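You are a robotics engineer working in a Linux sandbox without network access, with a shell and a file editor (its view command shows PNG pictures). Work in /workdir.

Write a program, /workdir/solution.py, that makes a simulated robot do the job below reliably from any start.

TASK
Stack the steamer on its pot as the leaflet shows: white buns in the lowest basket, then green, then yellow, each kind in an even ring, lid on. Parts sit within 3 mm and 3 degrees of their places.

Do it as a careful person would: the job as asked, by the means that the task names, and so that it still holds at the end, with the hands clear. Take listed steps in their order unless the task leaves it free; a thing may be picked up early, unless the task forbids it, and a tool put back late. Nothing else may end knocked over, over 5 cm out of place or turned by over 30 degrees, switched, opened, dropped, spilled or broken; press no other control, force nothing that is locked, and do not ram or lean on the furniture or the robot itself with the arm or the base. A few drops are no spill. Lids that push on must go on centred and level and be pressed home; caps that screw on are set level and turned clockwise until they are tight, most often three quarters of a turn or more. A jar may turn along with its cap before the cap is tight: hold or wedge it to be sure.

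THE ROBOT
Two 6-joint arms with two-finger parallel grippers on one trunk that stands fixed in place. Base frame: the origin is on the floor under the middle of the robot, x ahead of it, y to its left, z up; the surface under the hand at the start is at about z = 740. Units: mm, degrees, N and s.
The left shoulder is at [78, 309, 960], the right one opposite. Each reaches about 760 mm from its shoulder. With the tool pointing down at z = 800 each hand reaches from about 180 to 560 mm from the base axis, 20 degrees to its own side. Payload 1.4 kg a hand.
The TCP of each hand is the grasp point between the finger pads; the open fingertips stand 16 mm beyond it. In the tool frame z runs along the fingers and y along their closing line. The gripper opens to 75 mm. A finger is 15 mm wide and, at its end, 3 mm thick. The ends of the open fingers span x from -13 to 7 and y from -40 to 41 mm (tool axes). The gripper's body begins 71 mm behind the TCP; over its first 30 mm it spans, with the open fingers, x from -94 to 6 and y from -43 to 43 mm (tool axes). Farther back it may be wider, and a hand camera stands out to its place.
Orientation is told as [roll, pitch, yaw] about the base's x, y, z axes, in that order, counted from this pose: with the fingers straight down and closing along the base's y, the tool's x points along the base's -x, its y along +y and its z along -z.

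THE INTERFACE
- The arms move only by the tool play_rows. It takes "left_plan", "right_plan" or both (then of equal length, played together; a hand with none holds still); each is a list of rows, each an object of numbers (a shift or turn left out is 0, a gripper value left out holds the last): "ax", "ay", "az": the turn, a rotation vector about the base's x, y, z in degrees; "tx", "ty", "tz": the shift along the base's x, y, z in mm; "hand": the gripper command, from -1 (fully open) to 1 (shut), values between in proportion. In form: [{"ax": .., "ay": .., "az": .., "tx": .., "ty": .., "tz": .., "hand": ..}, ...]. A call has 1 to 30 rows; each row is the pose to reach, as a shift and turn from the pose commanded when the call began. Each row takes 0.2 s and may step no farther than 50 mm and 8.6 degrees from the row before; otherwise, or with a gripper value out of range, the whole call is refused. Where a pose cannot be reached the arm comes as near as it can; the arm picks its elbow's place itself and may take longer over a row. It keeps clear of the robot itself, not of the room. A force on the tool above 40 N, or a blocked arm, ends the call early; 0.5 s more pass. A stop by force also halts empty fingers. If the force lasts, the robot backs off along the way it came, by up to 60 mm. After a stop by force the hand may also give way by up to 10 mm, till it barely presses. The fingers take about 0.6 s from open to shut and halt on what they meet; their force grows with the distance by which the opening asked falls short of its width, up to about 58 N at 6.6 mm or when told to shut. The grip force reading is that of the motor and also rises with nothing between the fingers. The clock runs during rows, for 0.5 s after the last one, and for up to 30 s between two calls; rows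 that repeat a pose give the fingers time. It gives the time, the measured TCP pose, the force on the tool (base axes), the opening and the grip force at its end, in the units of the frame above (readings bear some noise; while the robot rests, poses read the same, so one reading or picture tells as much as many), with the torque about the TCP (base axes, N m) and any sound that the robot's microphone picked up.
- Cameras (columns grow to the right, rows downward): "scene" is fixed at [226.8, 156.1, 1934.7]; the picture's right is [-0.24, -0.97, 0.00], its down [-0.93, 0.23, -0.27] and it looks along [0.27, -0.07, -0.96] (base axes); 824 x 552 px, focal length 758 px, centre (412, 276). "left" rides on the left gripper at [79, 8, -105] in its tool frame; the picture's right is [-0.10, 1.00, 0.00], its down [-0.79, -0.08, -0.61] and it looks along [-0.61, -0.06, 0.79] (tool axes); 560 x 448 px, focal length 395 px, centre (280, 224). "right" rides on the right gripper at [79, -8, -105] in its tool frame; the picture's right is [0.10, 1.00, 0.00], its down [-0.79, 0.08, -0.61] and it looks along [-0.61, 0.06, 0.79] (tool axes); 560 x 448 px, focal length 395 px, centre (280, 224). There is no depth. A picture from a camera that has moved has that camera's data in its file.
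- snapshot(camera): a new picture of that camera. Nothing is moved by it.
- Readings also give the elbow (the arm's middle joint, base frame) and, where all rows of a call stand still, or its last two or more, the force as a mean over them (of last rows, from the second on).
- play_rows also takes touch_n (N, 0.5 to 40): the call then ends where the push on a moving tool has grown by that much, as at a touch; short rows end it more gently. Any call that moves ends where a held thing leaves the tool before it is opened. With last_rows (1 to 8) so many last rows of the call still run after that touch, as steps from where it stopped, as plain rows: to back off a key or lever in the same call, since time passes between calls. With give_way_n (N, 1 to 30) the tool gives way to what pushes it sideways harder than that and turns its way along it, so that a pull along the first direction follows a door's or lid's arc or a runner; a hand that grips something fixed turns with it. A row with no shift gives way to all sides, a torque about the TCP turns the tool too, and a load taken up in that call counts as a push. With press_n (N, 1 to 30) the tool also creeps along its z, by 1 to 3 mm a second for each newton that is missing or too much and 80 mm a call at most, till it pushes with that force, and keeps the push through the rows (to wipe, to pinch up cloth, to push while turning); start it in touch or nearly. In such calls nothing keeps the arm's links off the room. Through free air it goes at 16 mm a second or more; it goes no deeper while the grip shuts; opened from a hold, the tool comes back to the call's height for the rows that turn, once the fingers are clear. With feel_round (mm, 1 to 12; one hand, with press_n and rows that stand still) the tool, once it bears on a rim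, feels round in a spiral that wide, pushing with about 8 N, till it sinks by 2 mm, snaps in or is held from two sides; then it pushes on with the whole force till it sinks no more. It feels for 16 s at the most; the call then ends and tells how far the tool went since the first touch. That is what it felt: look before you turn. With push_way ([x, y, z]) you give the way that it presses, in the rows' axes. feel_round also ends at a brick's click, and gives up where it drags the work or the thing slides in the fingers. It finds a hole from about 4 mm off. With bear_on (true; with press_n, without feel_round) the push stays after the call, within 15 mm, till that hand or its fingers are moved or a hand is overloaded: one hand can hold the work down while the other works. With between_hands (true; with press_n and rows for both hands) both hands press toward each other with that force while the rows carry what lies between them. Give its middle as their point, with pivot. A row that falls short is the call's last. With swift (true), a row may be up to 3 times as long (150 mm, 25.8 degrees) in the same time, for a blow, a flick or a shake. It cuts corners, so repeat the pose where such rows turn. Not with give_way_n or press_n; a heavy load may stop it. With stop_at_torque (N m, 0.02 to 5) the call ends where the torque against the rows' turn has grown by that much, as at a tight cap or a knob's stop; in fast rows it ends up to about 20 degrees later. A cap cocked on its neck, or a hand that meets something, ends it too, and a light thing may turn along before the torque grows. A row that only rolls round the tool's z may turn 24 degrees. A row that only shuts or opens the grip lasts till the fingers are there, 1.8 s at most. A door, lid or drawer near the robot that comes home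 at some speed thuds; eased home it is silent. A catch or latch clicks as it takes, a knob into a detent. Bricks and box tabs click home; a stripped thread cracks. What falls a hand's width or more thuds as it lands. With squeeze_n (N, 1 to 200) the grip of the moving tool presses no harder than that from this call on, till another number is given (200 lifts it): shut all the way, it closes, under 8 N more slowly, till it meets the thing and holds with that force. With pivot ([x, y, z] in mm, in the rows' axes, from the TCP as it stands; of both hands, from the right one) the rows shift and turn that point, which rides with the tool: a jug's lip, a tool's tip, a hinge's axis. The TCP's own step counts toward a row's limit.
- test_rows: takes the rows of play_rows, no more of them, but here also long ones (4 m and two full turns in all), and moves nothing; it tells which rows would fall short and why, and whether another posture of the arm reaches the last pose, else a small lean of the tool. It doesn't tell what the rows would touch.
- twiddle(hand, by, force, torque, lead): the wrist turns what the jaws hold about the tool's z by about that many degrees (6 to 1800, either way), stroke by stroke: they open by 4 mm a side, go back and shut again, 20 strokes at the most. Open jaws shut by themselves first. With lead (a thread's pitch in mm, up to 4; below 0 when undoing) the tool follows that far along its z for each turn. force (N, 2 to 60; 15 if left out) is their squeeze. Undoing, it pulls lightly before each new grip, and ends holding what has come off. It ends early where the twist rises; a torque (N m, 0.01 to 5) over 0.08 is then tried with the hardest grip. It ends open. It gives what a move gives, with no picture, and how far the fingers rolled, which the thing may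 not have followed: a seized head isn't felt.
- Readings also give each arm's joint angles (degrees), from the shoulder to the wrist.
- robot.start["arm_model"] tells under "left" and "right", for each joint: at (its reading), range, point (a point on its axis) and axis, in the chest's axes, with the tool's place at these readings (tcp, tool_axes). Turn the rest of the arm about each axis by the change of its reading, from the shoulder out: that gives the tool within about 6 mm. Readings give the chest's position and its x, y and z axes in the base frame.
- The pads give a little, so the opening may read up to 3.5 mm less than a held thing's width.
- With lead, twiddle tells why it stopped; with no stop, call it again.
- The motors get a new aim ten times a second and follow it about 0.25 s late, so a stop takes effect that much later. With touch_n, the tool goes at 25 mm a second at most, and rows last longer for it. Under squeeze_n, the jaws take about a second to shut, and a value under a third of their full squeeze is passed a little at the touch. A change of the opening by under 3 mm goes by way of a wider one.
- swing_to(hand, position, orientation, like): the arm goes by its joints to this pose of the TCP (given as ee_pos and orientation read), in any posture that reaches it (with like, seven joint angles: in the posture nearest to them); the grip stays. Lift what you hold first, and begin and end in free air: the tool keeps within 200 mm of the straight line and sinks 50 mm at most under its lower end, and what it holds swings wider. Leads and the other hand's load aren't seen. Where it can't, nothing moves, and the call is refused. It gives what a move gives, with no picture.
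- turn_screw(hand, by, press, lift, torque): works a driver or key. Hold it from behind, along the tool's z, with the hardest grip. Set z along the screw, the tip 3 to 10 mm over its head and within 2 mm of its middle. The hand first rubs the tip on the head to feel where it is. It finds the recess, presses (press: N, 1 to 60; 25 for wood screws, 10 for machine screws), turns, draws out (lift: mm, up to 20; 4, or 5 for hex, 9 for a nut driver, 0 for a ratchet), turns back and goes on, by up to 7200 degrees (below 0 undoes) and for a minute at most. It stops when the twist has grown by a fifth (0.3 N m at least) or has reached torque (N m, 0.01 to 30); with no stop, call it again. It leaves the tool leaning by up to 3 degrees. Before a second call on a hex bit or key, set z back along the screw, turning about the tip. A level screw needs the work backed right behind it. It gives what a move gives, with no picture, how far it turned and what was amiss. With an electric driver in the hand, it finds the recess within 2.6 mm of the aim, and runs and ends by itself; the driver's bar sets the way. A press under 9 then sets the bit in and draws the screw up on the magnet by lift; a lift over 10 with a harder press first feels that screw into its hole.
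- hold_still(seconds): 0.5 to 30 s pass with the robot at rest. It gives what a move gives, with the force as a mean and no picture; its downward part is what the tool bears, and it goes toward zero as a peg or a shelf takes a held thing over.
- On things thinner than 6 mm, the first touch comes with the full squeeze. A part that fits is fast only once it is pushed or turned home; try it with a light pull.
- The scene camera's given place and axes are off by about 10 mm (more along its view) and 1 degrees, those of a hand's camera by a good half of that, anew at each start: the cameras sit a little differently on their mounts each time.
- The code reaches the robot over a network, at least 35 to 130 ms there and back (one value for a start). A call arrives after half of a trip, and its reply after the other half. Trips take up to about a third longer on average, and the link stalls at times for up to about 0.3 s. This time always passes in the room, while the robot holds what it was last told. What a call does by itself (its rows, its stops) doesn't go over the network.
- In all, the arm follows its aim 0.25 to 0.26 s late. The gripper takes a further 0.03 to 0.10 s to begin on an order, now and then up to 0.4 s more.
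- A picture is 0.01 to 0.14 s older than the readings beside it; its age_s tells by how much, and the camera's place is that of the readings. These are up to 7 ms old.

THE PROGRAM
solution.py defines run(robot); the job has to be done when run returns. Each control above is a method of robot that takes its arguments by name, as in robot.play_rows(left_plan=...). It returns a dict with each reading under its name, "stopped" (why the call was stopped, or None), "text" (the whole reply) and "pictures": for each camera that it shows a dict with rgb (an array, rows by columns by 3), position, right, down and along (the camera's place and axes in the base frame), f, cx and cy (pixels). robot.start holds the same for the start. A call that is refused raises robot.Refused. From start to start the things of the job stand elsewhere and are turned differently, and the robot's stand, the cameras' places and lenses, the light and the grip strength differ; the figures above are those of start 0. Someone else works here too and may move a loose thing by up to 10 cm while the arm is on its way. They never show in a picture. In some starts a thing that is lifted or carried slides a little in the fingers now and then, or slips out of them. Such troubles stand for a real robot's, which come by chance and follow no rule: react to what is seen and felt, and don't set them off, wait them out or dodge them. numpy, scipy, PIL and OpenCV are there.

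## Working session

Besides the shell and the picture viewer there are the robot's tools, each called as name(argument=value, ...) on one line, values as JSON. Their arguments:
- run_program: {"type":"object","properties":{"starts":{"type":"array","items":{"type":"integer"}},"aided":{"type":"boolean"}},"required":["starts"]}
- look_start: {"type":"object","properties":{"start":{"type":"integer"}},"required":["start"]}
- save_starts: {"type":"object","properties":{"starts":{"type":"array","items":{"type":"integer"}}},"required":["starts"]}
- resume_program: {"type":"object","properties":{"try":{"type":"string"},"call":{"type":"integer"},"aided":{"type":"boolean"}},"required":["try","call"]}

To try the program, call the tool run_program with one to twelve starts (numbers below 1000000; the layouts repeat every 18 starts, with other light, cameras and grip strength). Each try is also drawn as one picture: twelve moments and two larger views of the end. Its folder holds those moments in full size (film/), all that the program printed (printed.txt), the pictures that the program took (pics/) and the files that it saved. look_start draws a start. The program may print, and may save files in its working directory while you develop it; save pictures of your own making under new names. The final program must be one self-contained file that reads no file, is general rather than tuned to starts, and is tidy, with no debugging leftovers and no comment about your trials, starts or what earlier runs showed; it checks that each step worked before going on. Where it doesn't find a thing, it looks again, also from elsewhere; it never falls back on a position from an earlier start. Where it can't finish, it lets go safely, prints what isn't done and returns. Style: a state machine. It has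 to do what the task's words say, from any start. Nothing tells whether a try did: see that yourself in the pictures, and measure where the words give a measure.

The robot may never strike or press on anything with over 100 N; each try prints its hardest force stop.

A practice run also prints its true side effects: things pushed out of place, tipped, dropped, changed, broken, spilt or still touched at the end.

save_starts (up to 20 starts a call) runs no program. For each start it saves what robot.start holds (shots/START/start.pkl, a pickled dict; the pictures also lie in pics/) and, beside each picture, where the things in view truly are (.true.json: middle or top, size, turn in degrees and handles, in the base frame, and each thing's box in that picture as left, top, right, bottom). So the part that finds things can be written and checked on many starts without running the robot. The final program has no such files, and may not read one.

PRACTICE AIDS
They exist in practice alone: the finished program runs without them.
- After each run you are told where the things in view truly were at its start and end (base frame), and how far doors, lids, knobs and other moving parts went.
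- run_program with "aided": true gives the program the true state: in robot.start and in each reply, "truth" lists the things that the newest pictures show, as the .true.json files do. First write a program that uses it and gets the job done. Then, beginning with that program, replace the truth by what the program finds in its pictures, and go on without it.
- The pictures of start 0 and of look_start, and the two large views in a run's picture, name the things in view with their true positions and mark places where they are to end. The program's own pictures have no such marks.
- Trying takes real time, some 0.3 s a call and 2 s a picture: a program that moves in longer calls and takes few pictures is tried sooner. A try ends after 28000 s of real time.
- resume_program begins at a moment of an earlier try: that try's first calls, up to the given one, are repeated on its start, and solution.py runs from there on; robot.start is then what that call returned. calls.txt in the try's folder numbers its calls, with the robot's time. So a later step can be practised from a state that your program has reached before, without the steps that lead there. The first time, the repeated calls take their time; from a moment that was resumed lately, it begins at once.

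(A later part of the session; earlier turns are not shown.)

```bash
cd /workdir && cat dev/src/e_hand.py dev/src/g_plan.py
```

```text
# ---------------------------------------------------------------- the hands

class Trouble(Exception):
    """A step did not go as planned."""


def finger_points(width):
    """Points on the outside of both fingers, in the tool's frame."""
    z = np.array([16, 11, 5, -2, -9, -15, -21, -27, -33, -39, -46, -58.0])
    near = np.interp(-z, [-16, 11, 46, 58], [2.6, 7.5, 21.5, 24])
    far = np.interp(-z, [-16, 29, 35, 45], [-8, -45, -55, -81])
    rows = [np.c_[6 + share * (far - 6), width / 2 + near + share * (1.2 - 0.45 * near), z]
            for share in (0, 0.33, 0.66, 1)]
    half = np.vstack(rows + [np.c_[far, np.full(len(z), width / 2), z][:8]])
    return np.vstack([half, half * [1, -1, 1]])


def rim_points(radius, height, count=24):
    return radius * heading(np.arange(count) * 360.0 / count) + height * UP


def silhouette(kind):
    """Points whose hull is a part, about its middle."""
    if kind in OUTLINES:
        return np.vstack([rim_points(radius, height - BUN_MIDDLE, 12) for radius, height in OUTLINES[kind][::2]])
    points = np.vstack([rim_points(BASKET_RIM[1], height) for height in (0, FOOT - MIDDLES[kind])]
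                       + [rim_points(BASKET_RIM[0], -MIDDLES[kind])])
    return np.vstack([points, rim_points(24, LID_HEIGHT - LID_EDGE, 8)]) if kind == "lid" else points


class Hold:
    """A part in a hand: its middle and the axes that are to be level when it is set down, in the tool's frame.

    A tipped bun may not come quite upright with these; tip is its own axis among them.
    """

    def __init__(self, kind, middle, axes, tip, doubted):
        self.kind, self.middle, self.axes, self.tip, self.doubted = kind, middle, axes, tip, doubted
        self.cov = np.diag([1.1, 0.5, 1.1]) ** 2

    def points(self):
        return self.middle + silhouette(self.kind) @ (self.axes @ tilt_to(self.tip)).T

    def measure(self, view):
        """Updates the hold from a view posed in the tool's frame; returns whether the part showed."""
        return self._measure_bun(view) if self.kind in OUTLINES else self._measure_round(view)

    def _measure_bun(self, view):
        fit = find_held_bun(view, self.kind, self.middle, self.axes @ self.tip)
        dbg('  hold', self.kind, self.middle.round(1), 'fit', fit.origin.round(1), round(fit.support, 2), round(fit.seen, 2))  #DBG
        if fit.support < 0.55 or fit.seen < 0.25:
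            return False
        sight, change = fit.origin - view.position, fit.origin - self.middle
        noise = (np.linalg.inv(fit.information[:3, :3] + 1e-3 * np.eye(3)) + np.outer(sight, sight) * 0.025 ** 2
                 + 0.3 * np.eye(3))
        if change @ np.linalg.solve(self.cov + noise, change) > 9:
            self.cov = self.cov + np.diag([25.0, 0.5, 25.0])
        gain = self.cov @ np.linalg.inv(self.cov + noise)
        self.middle, self.cov = self.middle + gain @ change, self.cov - gain @ self.cov + 0.1 * np.eye(3)
        return True

    def _measure_round(self, view):
        fit = find_held(view, self.kind, self.middle, self.axes[:, 2])
        dbg('  hold', self.kind, self.middle.round(1), 'fit', fit.origin.round(1), 'tilt', np.degrees(fit.axis - self.axes[:, 2]).round(1), round(fit.support, 2), round(fit.seen, 2))  #DBG
        if fit.support < 0.66:
            return False
        level = tilt_to(fit.axis)
        yaw, before = YAW_FINDERS[self.kind](view, fit), bearing(self.axes[:, 0] @ level)
        dbg('  hold yaw', None if yaw is None else round(wrap(yaw - before, 180), 1))  #DBG
        self.middle = fit.origin
        self.axes = level @ about(2, before + (0 if yaw is None else wrap(yaw - before, 180)))
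        return True


class Hand:
    """One arm with its gripper and its camera."""

    def __init__(self, robot, name, belief):
        start = robot.start
        self.robot, self.name, self.hold, self.greys, self.solids = robot, name, None, [], []
        self.kinematics = Kinematics(start["arm_model"][name], np.array(start["chest position"]))
        self._note(start)
        self.commanded = self.read
        self.model = ArmModel(self.kinematics, belief, self.angles)
        view = View(start["pictures"][name])
        self.given_mount = (view.position - self.read[0]) @ self.read[1], self.read[1].T @ view.axes
        self.mount, self.mount_support = self.given_mount, 0.0
        self.calibrate(start["pictures"][name])

    def _note(self, reply):
        orientation = Rotation.from_euler("xyz", reply[self.name + "_orientation"], degrees=True)
        self.read = np.array(reply[self.name + "_ee_pos"]), orientation.as_matrix() @ TOOL_DOWN
        self.width = reply[self.name + "_gripper_width"]

    @property
    def angles(self):
        return self.kinematics.angles(*self.read)[0]

    @property
    def pose(self):
        return self.model.tool(self.angles)

    @property
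    def parking(self):
        swing, *rest = PARKING
        return self.posture(np.sign(self.kinematics.base[1]) * swing, *rest)

    def posture(self, swing, radius, z, lean):
        position = self.kinematics.base * [1, 1, 0] + radius * heading(swing) + z * UP
        return self.kinematics.angles(position, tool_axes(swing, lean))[0]

    def make_room_for(self, other):
        """Notes the solids that stand for both arms' bases and for the other arm where it parks."""
        links = other.kinematics.chain(other.parking)[0]
        self.solids = [(hand.kinematics.base, -99, 75, 1030, 0) for hand in (self, other)]
        self.solids += [(links[index], -99, radius, 1400, 0) for index, radius in ((1, 65), (2, 70), (4, 95))]

    def calibrate(self, picture):
        """Learns the table's grey and, from the fingers, how the camera sits."""
        view = View(picture)
        self.greys.append(view.grey)
        if self.mount_support < 0.9:
            view.position, view.axes = self.given_mount
            position, axes, support = fit_mount(view, self.width)
            if support > max(self.mount_support, 0.5):
                self.mount, self.mount_support = (position, axes), support

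    def view(self, calibrating=False):
        """A new picture, with the hand masked out."""
        picture = self.robot.snapshot(camera=self.name)["pictures"][self.name]
        if calibrating:
            self.calibrate(picture)
        view = View(picture, np.median(self.greys, axis=0))
        axes = view.axes @ self.given_mount[1].T
        self.read = view.position - axes @ self.given_mount[0], axes
        self.model.arrive(self.angles)
        view.position, view.axes = self.mount
        view.hide(*hand_hulls(self.width))
        self.aim(view)
        return view

    def camera(self, angles, errors=None):
        position, axes = self.model.tool(angles, errors)
        return position + axes @ self.mount[0], axes @ self.mount[1]

    def aim(self, view):
        view.position, view.axes = self.camera(self.angles)

    def take_hold(self, thing, upright):
        """Notes how a thing lies in the fingers that have just shut on it, and what is to be upright of it."""
        position, axes = self.pose
        middle = (thing.middle - position) @ axes
        own = axes.T @ tilt_to(upright) @ about(2, thing.yaw)
        middle[1] = {"basket": np.sign(middle[1]) * (BASKET_RIM[1] - 3.2),
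                     "lid": (LID_EDGE - LID_BAR) * own[1, 2]}.get(thing.kind, 6 * own[1, 2])
        self.hold = Hold(thing.kind, middle, own, thing.axis @ axes @ own, thing.doubted or thing.tipped)

    def holds(self):
        return self.width > (20 if self.hold.kind in OUTLINES else 1.5)

    def see_hold(self, view):
        """Measures the held part in a view and masks it out; returns whether it showed."""
        view.position, view.axes = self.mount
        shown = self.hold.measure(view)
        view.hide(self.hold.points())
        self.aim(view)
        return shown

    def body(self, angles, widths, hold=None):
        """Balls that cover the hand at these openings, the forearm and a held part, with the robot's solids."""
        camera = self.mount[0] + self.mount[1] @ [0, 2, -13]
        balls = [(x, y, -86, 16) for x in (-9, -44, -79) for y in (-34, 0, 34)]
        balls += [(-44, 0, -125, 40), (-44, 0, -166, 48), (*camera, 12.5)]
        balls += [(*camera + self.mount[1] @ corner, 3) for corner in product((-8.5, 8.5), repeat=3)]
        balls += [(*camera + share * ([-44, 0, -140] - camera), 7) for share in (0.16, 0.27, 0.38, 0.49)]
        points = np.vstack([finger_points(width) for width in np.ravel(widths)] + ([hold.points()] if hold else []))
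        balls = np.vstack([np.pad(points, ((0, 0), (0, 1))), balls])
        links, axes = self.model.links(angles)
        forearm = links[..., 2:3, :] + np.array([[0], [0.3], [0.6]]) * (links[..., 1:2, :] - links[..., 2:3, :])
        points = links[..., 4:, :] + balls[:, :3] @ np.swapaxes(axes, -1, -2)
        return np.concatenate([points, forearm], -2), np.r_[balls[:, 3], 50, 45, 45], self.solids

    def play(self, positions, axes, **options):
        """Plays poses as the arm reads them; returns False where the call was cut short."""
        for first in range(0, len(positions), 30):
            part = slice(first, first + 30)
            shifts = np.c_[positions[part] - self.commanded[0], rotvec_of(axes[part] @ self.commanded[1].T)]
            rows = [dict(zip(("tx", "ty", "tz", "ax", "ay", "az"), row)) for row in shifts.tolist()]
            reply = self.robot.play_rows(**{self.name + "_plan": rows}, **options)
            self._note(reply)
            self.commanded = positions[part][-1], axes[part][-1]
            if reply["stopped"] or "out of reach" in reply["text"]:
                dbg('CUT', self.name, reply["stopped"], [l for l in reply["text"].splitlines() if 'reach' in l], self.lag())  #DBG
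                self.commanded = self.read
                return False
            if self.lag() > 30:
                dbg('CUT lag', self.lag())  #DBG
                return False
        return True

    def lag(self):
        return np.linalg.norm(self.commanded[0] - self.read[0])

    def follow(self, path):
        """Moves along a list of joint readings, gently at both ends."""
        points, axes = self.kinematics.chain(path)
        turns = np.linalg.norm(rotvec_of(axes[1:] @ np.swapaxes(axes[:-1], 1, 2)), axis=1)
        steps = np.maximum(np.linalg.norm(np.diff(points[:, -1], axis=0), axis=1) / 36, turns / 7.5)
        length = np.r_[0, np.cumsum(steps + 1e-6)]
        speeds = np.ones(int(length[-1]) + 3)
        speeds[[0, 1, -2, -1]] *= 0.4, 0.8, 0.7, 0.3
        marks = np.r_[np.cumsum(speeds) / speeds.sum(), 1] * length[-1]
        points, axes = self.kinematics.chain(np.stack([np.interp(marks, length, joint) for joint in path.T], -1))
        if not self.play(points[:, -1], axes):
            return False
        # In free air the tool trails its command only by the joints' friction.
        lag, twist = self.commanded[0] - self.read[0], rotvec_of(self.commanded[1] @ self.read[1].T)
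        self.commanded = self.read[0] + np.clip(lag, -8, 8), turn(np.clip(twist, -2, 2)) @ self.read[1]
        return True

    def slide(self, position, axes, step=15.0, gain=1.0, rests=0, **options):
        """Moves the tool straight by what separates it from a true pose, as far as the arm reaches."""
        points, goal = self.kinematics.chain(self.model.solve(position, axes)[0])
        shift, twist = gain * (points[-1] - self.read[0]), gain * rotvec_of(goal @ self.read[1].T)

        def poses(shares):
            return self.commanded[0] + shares[:, None] * shift, turn(shares[:, None] * twist) @ self.commanded[1]

        shares = np.linspace(0, 1, 41)
        share = shares[self.kinematics.reaches(*poses(shares))].max(initial=0)
        if share < 1: dbg('  SHORT', share)  #DBG
        count = int(share * max(np.linalg.norm(shift) / step, np.linalg.norm(twist) / 4)) + 1
        shares = share * np.minimum(np.arange(1, count + rests + 1) / count, 1)
        played = share > 0 and self.play(*poses(shares), **options)
        dbg('  slide', np.round(shift, 1), np.round(twist, 1), 'err', np.round(self.pose[0] - position, 1), 'lag', np.round(self.commanded[0] - self.read[0], 1))  #DBG
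        return played

    def settle(self, position, axes, across=0.6, up=1.0, tries=6, point=np.zeros(3), rests=0):
        """Corrects the arm's friction till a point of the tool is in place; returns what is left."""
        for attempt in range(tries):
            self.slide(position, axes, gain=0.75 if attempt else 1.0, rests=rests)
            now = self.pose
            error = now[0] + now[1] @ point - position - axes @ point
            if (np.hypot(*error[:2]) < across and abs(error[2]) < up) or self.lag() > 12:
                break
        return error

    def grip(self, width, **options):
        row = {"hand": float(np.clip(1 - width / 37.5, -1, 1))}
        self._note(self.robot.play_rows(**{self.name + "_plan": [row]}, **options))


# ---------------------------------------------------------------- planning

YAWS = np.arange(0, 360, 6.0)[:, None]
OPEN_TO_TAKE = {"white": 50.0, "green": 50.0, "yellow": 48.0, "basket": 22.0, "lid": 30.0}
OPEN_TO_LEAVE = {"white": 40.0, "green": 40.0, "yellow": 40.0, "basket": 22.0, "lid": 30.0}
GRIPPED = {"white": 33.0, "green": 33.0, "yellow": 31.0, "basket": 6.0, "lid": 8.0}
SQUEEZE = {"white": 10, "green": 10, "yellow": 10, "basket": 40, "lid": 40}


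def grips(kind, yaw):
    """Ways to hold an upright part, by tool heading and variant: TCP from its middle, tool axes, awkwardness."""
    if kind == "lid":
        lean, roll = (grid.ravel() for grid in np.meshgrid(np.arange(-15, 31, 5.0), np.arange(-40, 41, 5.0)))
        axes = tool_axes(yaw + np.array([[90.0], [-90.0]]), lean, roll)
        return (LID_BAR - LID_EDGE) * UP - axes @ PADS, axes, 0.03 * abs(lean) + 0.03 * abs(roll)
    if kind == "basket":
        lean, side = (grid.ravel() for grid in np.meshgrid(np.arange(10, 36, 5.0), [1, -1]))
        axes = tool_axes(YAWS, lean)
        depth = 22.0
        pad_middle = depth * (np.tan(np.radians(39.5 - lean)) - np.tan(np.radians(lean))) / 2
        offsets = (np.mean(BASKET_RIM) * side[:, None] * axes[..., 1] - depth * UP - axes @ [-1, 0, 16]
                   - pad_middle[:, None] * heading(YAWS))
        return offsets, axes, 0.06 * abs(lean - 20)
    # At the end of the reach, a higher grip keeps the camera off the table.
    stances = [(lean, 0) for lean in np.r_[-35, -30, -23, -16, -10:46:5, 48:56:2.5]]
    stances += [(lean, higher) for lean in np.arange(53, 62, 2.0) for higher in (3, 6, 9)]
    lean, higher, roll = np.array([(*stance, roll) for stance in stances
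                                   for roll in ([0] if kind == "yellow" else [0, -7, 7])]).T
    axes = tool_axes(YAWS, lean, roll)
    offsets = (WAISTS[kind] - BUN_MIDDLE + higher[:, None]) * UP - axes @ [0, 0, 10.5]
    lowest = (axes[..., 2, :] @ finger_points(OPEN_TO_TAKE[kind]).T).min(-1) + offsets[..., 2] + BUN_MIDDLE
    offsets[..., 2] += np.maximum(2.8 - lowest, 0)
    return offsets, axes, 0.02 * abs(lean - 10) + 0.1 * np.maximum(-10 - lean, 0) + 0.25 * higher


def overhang(points, radii, margin):
    """How far each set of balls has to go forward to rise past the robot's plate by a margin."""
    under = (points[..., 2] - radii < PLATE_TOP) & (abs(points[..., 1]) < PLATE_SIDE + margin)
    return (under * (PLATE_FRONT + margin + radii - points[..., 0])).max(-1, initial=0)


def rate(world, hand, positions, axes, widths, rise, without):
    """Merit and clearance of tool poses that are reached from straight above."""
    angles, ease = hand.model.solve(positions, axes)
    ease = np.minimum(ease, hand.model.solve(positions + rise * UP, axes)[1])
    clear, risk = np.full(ease.shape, -99.0), 0.004 * abs(angles[..., 5])
    reached = ease > 1
    if reached.any():
        body = hand.body(angles[reached], widths)
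        clear[reached] = world.clearance(*body, without, rise)
        risk[reached] += 0.05 * world.by_leaflet(body[0]).max(-1) + 0.04 * overhang(*body[:2], 32)
    return -6 * np.exp(-clear / 2.5) - 4 * np.exp(-np.maximum(ease, 0) / 8) - risk, clear


def rise_at(world, kind, point):
    """How far above its place a part is brought before it is lowered."""
    if kind not in OUTLINES:
        return 26.0
    return BASKET_DEPTH + 10 if world.in_stack(point) else 40.0


def opening_at(world, kind, point):
    return OPEN_TO_LEAVE[kind] + 2 if kind in OUTLINES and world.in_stack(point) else OPEN_TO_TAKE[kind]


def plan_grip(world, hand, thing, middle, goal, goal_yaw, least, upright):
    """The best grip on a thing at middle with which it can be set down at goal, a given line of it being upright.

    It is the TCP from the middle, the tool's axes and that line, or None.
    """
    kind = thing.kind
    offsets, axes, awkward = grips(kind, thing.yaw)
    tilt = tilt_to(upright)
    taking, clear = rate(world, hand, middle + offsets @ tilt.T, tilt @ axes,
                         (opening_at(world, kind, middle), GRIPPED[kind]), rise_at(world, kind, middle), thing)
    taking[clear < least] = -np.inf
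    failures = sum(np.einsum("...ij,ij", tilt @ axes, failed) > 2.7 for failed in thing.failed_grips)
    taking -= np.where(failures > 1, np.inf, 5 * failures)
    if kind in OUTLINES:
        askew = abs((tilt @ axes)[..., 1] @ thing.axis)
        taking -= np.where((askew > 0.2) & (upright[2] < 1), np.inf, 9 * askew)
    if np.isinf(taking).all():
        return None
    leaving = []
    for spin in [0] if goal_yaw is None else goal_yaw - thing.yaw + np.array([0, 180]):
        spun = about(2, spin)
        merit, clear = rate(world, hand, goal + offsets @ spun.T + UP, spun @ axes, OPEN_TO_LEAVE[kind],
                            rise_at(world, kind, goal), thing)
        leaving.append(np.where(clear < least, -np.inf, merit))
    total = taking + (leaving[0].max(0) if goal_yaw is None else np.maximum(*leaving)) - awkward
    best = np.unravel_index(np.argmax(total), total.shape)
    return None if np.isinf(total[best]) else (tilt @ offsets[best], tilt @ axes[best], upright)


def plan_set_down(world, hand, goal, goal_yaw):
    """The best heading at which to set the held part down at goal, or None."""
    hold = hand.hold
    yaws = np.arange(0, 360, 3.0) if goal_yaw is None else goal_yaw + np.array([0, 180.0])
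    axes = about(2, yaws) @ hold.axes.T
    merit, clear = rate(world, hand, goal + UP - axes @ hold.middle, axes, OPEN_TO_LEAVE[hold.kind],
                        rise_at(world, hold.kind, goal), None)
    merit -= 0.002 * np.linalg.norm(rotvec_of(axes @ hand.pose[1].T), axis=1)
    best = np.argmax(merit)
    dbg('  set-down yaw', yaws[best], 'clear', clear[best].round(1), 'tool', tool_text(axes[best]))  #DBG
    return yaws[best] if clear[best] > -2 else None


def viewpoints(world, hand, point, distance, slant, way=np.zeros(3)):
    """Some readings at which a point shows clear of the fingers, from about that distance, slant and way."""
    yaw, lean, roll, away = (grid.ravel() for grid in np.meshgrid(
        np.arange(0, 360, 10.0), np.arange(-22, 41, 7.0), [0, -12, 12.0], distance * np.array([0.9, 1, 1.15])))
    axes = tool_axes(yaw, lean, roll)
    aside = -0.3 * np.sign(hand.hold.middle[1]) if hand.hold and hand.hold.kind == "basket" else 0.0
    sight = axes @ hand.mount[1] @ unit(np.array([aside, -0.29, 1]))
    angles, ease = hand.model.solve(point - away[:, None] * sight - axes @ hand.mount[0], axes)
    merit = (-abs(np.degrees(np.arccos(-sight[:, 2])) - slant) / 10 - 4 * abs(away / distance - 1)
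             - abs(angles - hand.angles).sum(1) / 150 - 9 * world.hidden(point - away[:, None] * sight, point)
             + 3 * sight @ way)
    order = np.flatnonzero(ease > 5)[np.argsort(-merit[ease > 5])][:500]
    if len(order):
        body = hand.body(angles[order], 75.0, hand.hold)
        off_leaflet = world.by_leaflet(body[0]).max(1) <= np.clip(world.by_leaflet(point) - 50, 0, 50)
        order = order[(world.clearance(*body) > 20) & off_leaflet]
    return [angles[order[rank]] for rank in (0, 5, 25, 100) if rank < len(order)]


def peeps(world, hand, view, position, axes, up):
    """Some readings beside and above a tool pose from which much of the stack's rim shows past the held part."""
    shifts = np.array([far * heading(way) + (up + more) * UP for far in np.arange(0, 201 + up, 15.0)
                       for way in np.arange(0, 360, 20.0) for more in (0, 30, 60)])
    rim = world.top.middle + rim_points(BASKET_RIM[1], 0)
    now = hand.pose
    shown = view.sees(now[0] + (rim - position - shifts[:, None]) @ axes @ now[1].T).mean(1)
    angles, ease = hand.model.solve(position + shifts, np.broadcast_to(axes, (len(shifts), 3, 3)))
    merit = np.minimum(shown, 0.8 if up else 0.55) - np.linalg.norm(shifts, axis=1) / 500
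    order = np.flatnonzero((ease > 0.5) & (shown > 0.35))
    order = order[np.argsort(-merit[order])][:60]
    if len(order):
        order = order[world.clearance(*hand.body(angles[order], hand.width, hand.hold)) > 12]
    if len(order): dbg('  peep', shifts[order[0]].round(), shown[order[0]])  #DBG
    return angles[order[::15]]


def column(hand, angles, top, pull, margin):
    """Readings that raise the tool to a height.

    It comes out from under the robot's plate, draws in where the reach ends and leans where a joint does.
    """
    position, axes = hand.model.tool(angles)
    position = position + [overhang(*hand.body(angles, hand.width, hand.hold)[:2], margin), 0, 0]
    heights = np.linspace(position[2], top, int((top - position[2]) / 25) + 2)[1:]
    inward = unit((hand.kinematics.base - position) * [1, 1, 0])
    stops = position * [1, 1, 0] + heights[:, None, None] * UP + np.arange(0, 300, 8.0)[:, None] * inward
    options = hand.model.solve(stops, axes)[0]
    first = np.argmax(options[..., 2] > ELBOW_RANGE[0], axis=1)
    raised = [*options[np.arange(len(heights)), first], options[-1, first[-1]:][:pull // 8 + 1][-1]]
    return [angles, *np.clip(raised, *hand.kinematics.limits.T)]


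def route(world, hand, goal):
    """A path of readings up, across and down that keeps clear of the things, or None."""
    start = hand.angles
    lowest = max(hand.model.tool(angles)[0][2] for angles in (start, goal))
    best, best_score = None, -np.inf
    for rise, style in product((0, 25, 55, 90, 130, 180, 240), ((0, 35), (100, 35), (0, 15))):
        up, down = (column(hand, angles, lowest + rise, *style) for angles in (start, goal))
        stops = np.array(up + down[::-1])
        path = np.vstack([np.linspace(a, b, int(abs(b - a).max() / 1.5) + 2)[:-1]
                          for a, b in zip(stops, stops[1:])] + [goal])
        clear = world.clearance(*hand.body(path, hand.width, hand.hold))
        gone = np.r_[0, np.cumsum(np.linalg.norm(np.diff(hand.model.tool(path)[0], axis=0), axis=1))]
        # Near its ends a path need not be much clearer than they are.
        score, least = ((clear - np.minimum(most, np.minimum(
            clear[0] + gain * gone, clear[-1] + gain * (gone[-1] - gone)) - 2)).min() for most, gain in ((22, 0.25), (8, 0.1)))
        if least > -2 and score > best_score:
            best, best_score = path, score
        if score >= 0:
            break
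    if best_score < -4: dbg('  route score', round(best_score, 1))  #DBG
    return best
```

```bash
cd /workdir && cat dev/src/f_world.py
```

```text
# ---------------------------------------------------------------- the things on the table

class Thing:
    """A part whose middle (for the round parts, that of the top edge) and heading the belief tracks.

    A bun is doubted while it may be a false find or may lie tipped.
    """

    def __init__(self, belief, kind, middle):
        self.belief, self.kind, self.axis = belief, kind, UP
        self.failed_grips, self.plain_headings, self.sightings, self.doubted = [], 0, 0, False
        self.indices = belief.add(np.r_[middle, 0], [100, 100, 30, 500])

    @property
    def middle(self):
        return self.belief.mean[self.indices[:3]]

    @property
    def yaw(self):
        return self.belief.mean[self.indices[3]]

    @property
    def tipped(self):
        return self.kind in OUTLINES and self.axis[2] < 1

    def apart(self, point):
        return np.linalg.norm((self.middle - point)[..., :2], axis=-1)

    def suppose(self, middle, yaw):
        """Takes in where a hand has just left it."""
        self.belief.correct(self.indices, lambda values: values - np.r_[middle, yaw], np.diag([4, 4, 3, 6.0]) ** 2)

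    def stands_at(self, z, spread):
        """Takes in the height of the surface under it; returns whether that agrees with the pictures."""
        middle = z + height_of_middle(self.kind, self.axis)
        return self.belief.correct(self.indices[2:3], lambda values: values - middle, np.eye(1) * spread ** 2, 12) < 12


class Sighting:
    """A fit in its camera's own frame, so that it stays true while the belief changes."""

    def __init__(self, hand, view, kind, fit, yaw=None):
        self.hand, self.angles, self.kind = hand, hand.angles, kind
        self.place, self.axis = (fit.origin - view.position) @ view.axes, fit.axis @ view.axes
        self.heading = None if yaw is None else heading(yaw) @ view.axes
        self.plain = self.place[2] < 330 and unit(view.position - fit.origin)[2] > 0.65
        size = 3 if kind in OUTLINES else 6
        frame = np.kron(np.eye(size // 3), view.axes)
        known = fit.information[:size, :size] + np.diag([1e-3, 1e-3, 1e-3, 1, 1, 1][:size])
        self.noise = frame.T @ np.linalg.inv(known) @ frame + np.diag(([0.04] * 3 + [3e-6] * 3)[:size])
        self.noise[:3, :3] += np.outer(self.place, self.place) * (0.008 if kind in OUTLINES else 0.002) ** 2

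    @property
    def middle(self):
        position, axes = self.hand.camera(self.angles)
        return position + axes @ self.place

    @property
    def upward(self):
        return self.hand.camera(self.angles)[1] @ self.axis

    def correct(self, thing, gate=25.0):
        """Corrects the belief by this sighting of a thing, unless the two disagree."""
        level = len(self.noise) == 6 and thing.axis[2] == 1
        size = 6 if level else 3

        def misfit(values):
            position, axes = self.hand.camera(self.angles, values[:, :-4])
            shift = np.einsum("ni,nij->nj", values[:, -4:-1] - position, axes) - self.place
            return np.c_[shift, np.cross(self.axis, axes[:, 2])] if level else shift

        def misturn(values):
            way = self.hand.camera(self.angles, values[:, :-4])[1] @ self.heading
            turned = np.degrees(np.arctan2(way[:, 1], way[:, 0])) - values[:, -1]
            return (wrap(turned[0], 180) + wrap(turned - turned[0], 180))[:, None]

        indices = np.r_[self.hand.model.indices, thing.indices]
        surprise = thing.belief.correct(indices, misfit, self.noise[:size, :size], gate)
        if surprise > gate:
            dbg('   surprise', thing.kind, np.round(thing.middle, 1), np.round(self.middle - thing.middle, 1), round(surprise), np.round(self.upward, 3))  #DBG
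            return False
        thing.sightings += 1
        if self.heading is not None:
            noise = np.eye(1) * (0.3 if self.plain else 4.0) ** 2
            thing.plain_headings += self.plain
            if thing.belief.correct(indices, misturn, noise, 20) > 20:
                dbg('   turned', thing.kind, thing.yaw, misturn(thing.belief.mean[indices][None]))  #DBG
                thing.belief.loosen(thing.indices[3:], 20.0)
                thing.belief.correct(indices, misturn, noise)
        return True


def outside(beyond, above):
    """Distance from a solid, given how far beside it and how far above it a point is."""
    return np.hypot(np.maximum(beyond, 0), np.maximum(above, 0)) + np.minimum(np.maximum(beyond, above), 0)


class World:
    """What is known of the table: trays, loose things, and the top part of the stack."""

    CELL = 4.0
    CELLS = np.stack(np.broadcast_arrays(np.arange(100, 900, CELL)[None], np.arange(-720, 860, CELL)[:, None],
                                         TABLE_Z + TRAY_HEIGHT / 2), -1)

    def __init__(self):
        self.belief = Belief()
        self.things, self.trays = [], []
        self.top, self.layers = None, 0
        self.table = np.zeros(self.CELLS.shape[:2])

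    def of_kind(self, kind):
        return [thing for thing in self.things if thing.kind == kind and thing is not self.top]

    def add(self, kind, middle):
        self.things.append(Thing(self.belief, kind, middle))
        return self.things[-1]

    def in_stack(self, point):
        return self.top is not None and self.top.apart(point) < BASKET_RIM[0]

    def shortfall(self, kind):
        """How many parts of a kind that are not covered yet have no known place."""
        counts = {bun: count for bun, count, _ in LAYERS[max(self.layers - 1, 0):]}
        counts.update(pot=self.top is None, basket=len(LAYERS) - self.layers, lid=self.layers <= len(LAYERS))
        return max(counts.get(kind, 0), 0) - len(self.of_kind(kind))

    def missing(self):
        return [kind for kind in MIDDLES if self.shortfall(kind) > 0]

    def pile_on(self, thing):
        """Makes a part the top of the stack and forgets what it covers."""
        self.things = [other for other in self.things if other is thing or not self.in_stack(other.middle)]
        self.top, self.layers = thing, self.layers + 1

    @contextmanager
    def leaving_out(self, thing):
        """Has the pictures not matched with a thing that may be covered."""
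        self.things.remove(thing)
        try:
            yield
        finally:
            self.things.append(thing)

    # -- surfaces

    def map_surfaces(self, views):
        """Finds the trays and the bare table in several views."""
        tray, table, weight = np.zeros((3,) + self.table.shape)
        for view in views:
            light, red, yellow = np.moveaxis(view.sample(view.colours, view.project(self.CELLS)), -1, 0)
            sure = view.sees(self.CELLS) * (np.linalg.norm(self.CELLS - view.position, axis=-1) / 400) ** -4
            tray += sure * ((red < -0.09) & (abs(yellow) < 0.2))
            table += sure * ((abs(red) < 0.07) & (abs(yellow) < 0.12) & (light > -0.7))
            weight += sure
        self.table = table / (weight + 0.02)
        votes = ((tray - table) / (weight + 0.02)).astype(np.float32)
        side, pivot = int(TRAY_SIDE / self.CELL), (votes.shape[1] / 2, votes.shape[0] / 2)
        self.trays = []
        while len(self.trays) < 2:
            options = []
            for yaw in np.arange(-45, 45, 1.0):
                back = cv2.getRotationMatrix2D(pivot, -yaw, 1.0)
                back[:, 2] -= back[:, :2] @ [100, 0]
                turned = cv2.warpAffine(votes, back, (votes.shape[1] + 200, votes.shape[0]),
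                                        flags=cv2.INTER_LINEAR | cv2.WARP_INVERSE_MAP)
                _, best, _, at = cv2.minMaxLoc(cv2.blur(turned, (side, side)))
                options.append((best, yaw, back @ np.r_[at, 1]))
            best, yaw, at = max(options, key=lambda option: option[0])
            if best < 0.08:
                break
            self.trays.append((self.CELLS[0, 0] + np.r_[at * self.CELL, 0], about(2, yaw)))
            votes[self.beyond_tray(self.CELLS, self.trays[-1]) < 15] = -1

    @staticmethod
    def beyond_tray(points, tray):
        return abs((points - tray[0]) @ tray[1][:, :2]).max(-1) - TRAY_SIDE / 2

    def surface(self, point):
        """The height of what a thing stands on at a place, and how sure that is."""
        if self.in_stack(point):
            return self.top.middle[2] - BASKET_DEPTH, 0.6
        beyond = min((self.beyond_tray(point, tray) for tray in self.trays), default=0.0)
        if abs(beyond) < 8:
            return TABLE_Z + TRAY_FLOOR / 2, 2.5
        return TABLE_Z + TRAY_FLOOR * (beyond < 0), 0.5

    def bare(self, point, radius):
        """Whether a part of some radius can stand at a place on the table or on a tray."""
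        beyond = min((self.beyond_tray(point, tray) for tray in self.trays), default=np.inf)
        near = np.linalg.norm((self.CELLS - point)[..., :2], axis=-1) < radius + 23
        return beyond < -radius - 22 or (beyond > radius + 15 and self.table[near].mean() > 0.7)

    def by_leaflet(self, points):
        """How deep points lie in the room where the leaflet may stand, which leans back behind the pot."""
        pots = [self.top] if self.top else self.of_kind("pot")
        x, y, z = np.moveaxis(points - np.r_[pots[0].middle[:2] if pots else (500, 130), TABLE_Z], -1, 0)
        return np.maximum(x - 150 - 0.3 * z, 0) * (abs(y) < 360) * (z < 330)

    def solids(self, without):
        """Upright rings and discs as (centre, inner radius, outer radius, top, rounding)."""
        for thing in self.things:
            middle = thing.middle
            if thing is without:
                continue
            if thing.kind == "yellow" or thing.tipped:
                yield middle, -99, 11, middle[2] + 11, 5
            elif thing.kind in OUTLINES:
                yield middle, -99, 0, middle[2] - 2.5, 16.8
            elif thing.kind == "basket":
                yield middle, *BASKET_RIM, middle[2], 0
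            elif thing.kind == "lid":
                yield middle, -99, BASKET_RIM[1], middle[2] + 4, 0
                yield middle, -99, 24, middle[2] + LID_HEIGHT - LID_EDGE, 0
            if thing.kind == "pot" or thing is self.top:
                yield middle, *POT_RIM, TABLE_Z + POT_HEIGHT, 0
                for side in (-12, 12, 168, 192):
                    yield middle + 92 * heading(thing.yaw + side), -99, 18, TABLE_Z + POT_HEIGHT - POT_HANDLE_DROP, 5

    def clearance(self, points, radii, arms, without=None, rise=0.0):
        """The least distance of each set of balls, which may yet rise, from the things.

        Flat surfaces count as twice as far.
        """
        trunk = outside(points[..., 0] - TRUNK_FRONT, abs(points[..., 1]) - TRUNK_SIDE) - radii
        plate = outside(outside(points[..., 0] - PLATE_FRONT, abs(points[..., 1]) - PLATE_SIDE),
                        np.maximum(points[..., 2] - PLATE_TOP, PLATE_BOTTOM - rise - points[..., 2])) - radii - 12
        gaps = np.minimum(np.minimum(trunk, plate), 2 * (points[..., 2] - TABLE_Z - radii))
        low, high = (bound(points.reshape(-1, 3), axis=0) for bound in (np.min, np.max))
        for tray in self.trays:
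            beyond = self.beyond_tray(points, tray)
            floor = 2 * (outside(beyond, points[..., 2] - TABLE_Z - TRAY_FLOOR) - radii)
            rim = outside(abs(beyond + 4) - 5, points[..., 2] - TABLE_Z - TRAY_HEIGHT) - radii
            gaps = np.minimum(gaps, np.minimum(floor, rim))
        for centre, inner, outer, top, rounding in [*arms, *self.solids(without)]:
            if np.all(abs(np.clip(centre, low, high) - centre)[:2] < outer + 60) and low[2] < top + 80:
                radius = np.hypot(points[..., 0] - centre[0], points[..., 1] - centre[1])
                beyond = np.maximum(inner - radius, radius - outer)
                gaps = np.minimum(gaps, outside(beyond, points[..., 2] - top) - rounding - radii)
        return gaps.min(-1)

    # -- seeing

    def hidden(self, eyes, points):
        """Whether the stack stands between eyes and points beside it."""
        if self.top is None:
            return np.zeros(np.broadcast(eyes, points).shape[:-1], bool)
        line = points + np.linspace(0, 1, 30)[:, None, None] * (eyes - points)
        blocked = (self.top.apart(line) < POT_RIM[1] + 10) & (line[..., 2] < self.top.middle[2])
        return blocked.any(0) & (self.top.apart(points) > POT_RIM[1] + 10)

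    def shows(self, view, points):
        """Whether a view would show buns at these points well."""
        whole = view.sees(points[:, None] + rim_points(25, 0, 6)).all(1)
        return whole & (np.linalg.norm(points - view.position, axis=1) < 450) & ~self.hidden(view.position, points)

    def see(self, hand, view, wide=False, lost=()):
        """Updates the belief from a view; returns the things that it shows. Buns of lost kinds may lie tipped."""
        sightings = []
        for thing in self.things:
            if thing.kind in RIMS and view.sees(thing.middle + rim_points(BASKET_RIM[1], 0)).mean() > 0.3:
                sightings += self._sight_known(hand, view, thing)
        if wide:
            sightings += self._sight_others(hand, view, sightings)
        seen = self._take_in(sightings, view)
        hand.aim(view)

        def in_the_open(point):
            return (130 < point[0] < 800 and np.linalg.norm(point - view.position) < 650
                    and all(thing.apart(point) > 70 for thing in self.things if thing.kind in RIMS))

        seen += self._take_in([Sighting(hand, view, kind, fit) for kind in OUTLINES for fit in find_buns(
            view, kind, TABLE_Z + TRAY_FLOOR / 2, in_the_open, self.of_kind(kind), kind in lost)], view)
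        hand.aim(view)
        return seen

    def see_inside(self, hand, view, kind, lost):
        """Updates the buns of a kind in the top basket; returns those that the view shows."""
        view.keep(self.top.middle + rim_points(BASKET_RIM[0] + 1, 0, 48))
        fits = find_buns(view, kind, self.top.middle[2] - BASKET_DEPTH, self.in_stack, self.of_kind(kind),
                         kind in lost, 0.1, 0.4)
        return self._take_in([Sighting(hand, view, kind, fit) for fit in fits], view)

    @staticmethod
    def _rim(view, kind, middle, axis, least_seen):
        fit = fit_rim(view, RIMS[kind], middle, axis, 14.0)
        if fit.seen < least_seen or fit.support < 0.74:
            return None
        rim = circle(view, fit, np.mean(RIMS[kind]))[0]
        yellow = np.median(view.sample(view.colours, view.project(rim))[view.sees(rim), 2])
        return fit if (yellow < 0.11) == (kind == "pot") else None

    def _sight_known(self, hand, view, thing):
        fit = self._rim(view, thing.kind, thing.middle, thing.axis, 0.28)
        if fit is None or abs(fit.origin[2] - thing.middle[2]) > 20:
            return []
        return [Sighting(hand, view, thing.kind, fit, YAW_FINDERS[thing.kind](view, fit))]

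    def _sight_others(self, hand, view, known):
        """Searches the whole view for the stack's top, for baskets and for the lid."""
        top = (self.top.kind, self.top.middle[2]) if self.top else ("pot", TABLE_Z + POT_HEIGHT)
        found = []
        for kind, z in [top] + [(kind, TABLE_Z + TRAY_FLOOR / 2 + MIDDLES[kind]) for kind in ("basket", "lid")]:
            spots = islice(rim_spots(view, RIMS[kind], z, view.on_plane(np.array([280, 150.0]), z), 280), 40)
            for spot in islice((spot for spot in spots if all(
                    np.linalg.norm((spot - other.middle)[:2]) > 100 for other in known + found)), 5):
                fit = self._rim(view, kind, spot, UP, 0.5)
                if fit and abs(fit.origin[2] - z) < 35 and (kind == "lid") == (weave_yaw(view, fit) is not None):
                    found.append(Sighting(hand, view, kind, fit, YAW_FINDERS[kind](view, fit)))
        return found

    def _common_shift(self, sightings):
        """The shift that brings the most sightings onto known things, a short one being favoured."""
        shifts = np.reshape([thing.middle - middle for kind, middle in [(one.kind, one.middle) for one in sightings]
                             for thing in self.things if thing.kind == kind], (-1, 3))
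        options = np.vstack([np.zeros(3), shifts])
        votes = np.exp(-np.square(options[:, None] - shifts).sum(-1) / 15 ** 2).sum(1)
        return options[np.argmax(votes - np.linalg.norm(options, axis=1) / 25)]

    def _take_in(self, sightings, view):
        """Matches sightings with known things, the nearest first; the others are moved or new things."""
        seen, doubtful = [], []

        def nearest(sighting, shift=0.0):
            middle = sighting.middle + shift
            return min(((np.linalg.norm((thing.middle - middle) * [1, 1, 2]), index)
                        for index, thing in enumerate(self.things)
                        if thing.kind == sighting.kind and thing not in seen), default=(np.inf, 0))

        while sightings:
            shift = 0.0 if seen else self._common_shift(sightings)
            (distance, index), sighting = min(((nearest(one, shift), one) for one in sightings), key=lambda pair: pair[0])
            sightings.remove(sighting)
            if distance < 60 and sighting.correct(self.things[index]):
                seen.append(self.things[index])
            else:
                doubtful.append(sighting)
        for sighting in doubtful:
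            distance, index = nearest(sighting)
            thing = self.things[index] if distance < 110 else None
            known = thing and (thing.kind in RIMS or distance < 24
                               or (self.shortfall(thing.kind) <= 0 and view.sees(thing.middle[None]).all()
                                   and self.in_stack(thing.middle) == self.in_stack(sighting.middle)))
            if known:
                dbg('   moved', thing.kind, thing.middle.round(1), sighting.middle.round(1))  #DBG
                self._doubt(thing, sighting.hand, distance)
            else:
                thing = self.add(sighting.kind, sighting.middle)
            thing.doubted |= thing.kind in OUTLINES and not (known and distance < 12)
            placed = self._place(thing, sighting)
            if known or (placed and all(other is thing or np.linalg.norm(other.middle - thing.middle) > 20
                                        for other in self.of_kind(thing.kind))):
                seen.append(thing)
            else:
                self.things.remove(thing)
        return seen

    def _doubt(self, thing, hand, distance):
        """Opens the belief to a thing that shows that far from its place; a slight miss may be the arm's."""
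        if thing is not self.top:
            self.belief.loosen(thing.indices, [30, 30, 5, distance])
        elif distance < 6:
            self.belief.loosen(thing.indices, [1.5, 1.5, 0, 0.5])
            hand.model.doubt()
        else:
            self.things = [other for other in self.things if other is thing or not self.in_stack(other.middle)]
            self.belief.loosen(thing.indices, [30, 30, 0, distance])
            hand.model.doubt()

    def _place(self, thing, sighting):
        """Sets a new or moved thing by a sighting; returns whether such a thing can be there."""
        least_tilt = 45.0 if thing.kind in OUTLINES else 1.5
        tilted = sighting.upward[2] < np.cos(np.radians(least_tilt)) and self.trays and thing.kind != "pot"
        thing.axis = sighting.upward if tilted and thing is not self.top else UP
        if not sighting.correct(thing):
            return False
        if thing.kind == "pot":
            return thing.stands_at(TABLE_Z, 0.3)
        if thing.kind in RIMS and (thing.axis[2] < 1 or self.in_stack(thing.middle)):
            return True
        z, spread = self.surface(thing.middle)
        return thing.stands_at(z, spread + 1.5 * thing.doubted)
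```

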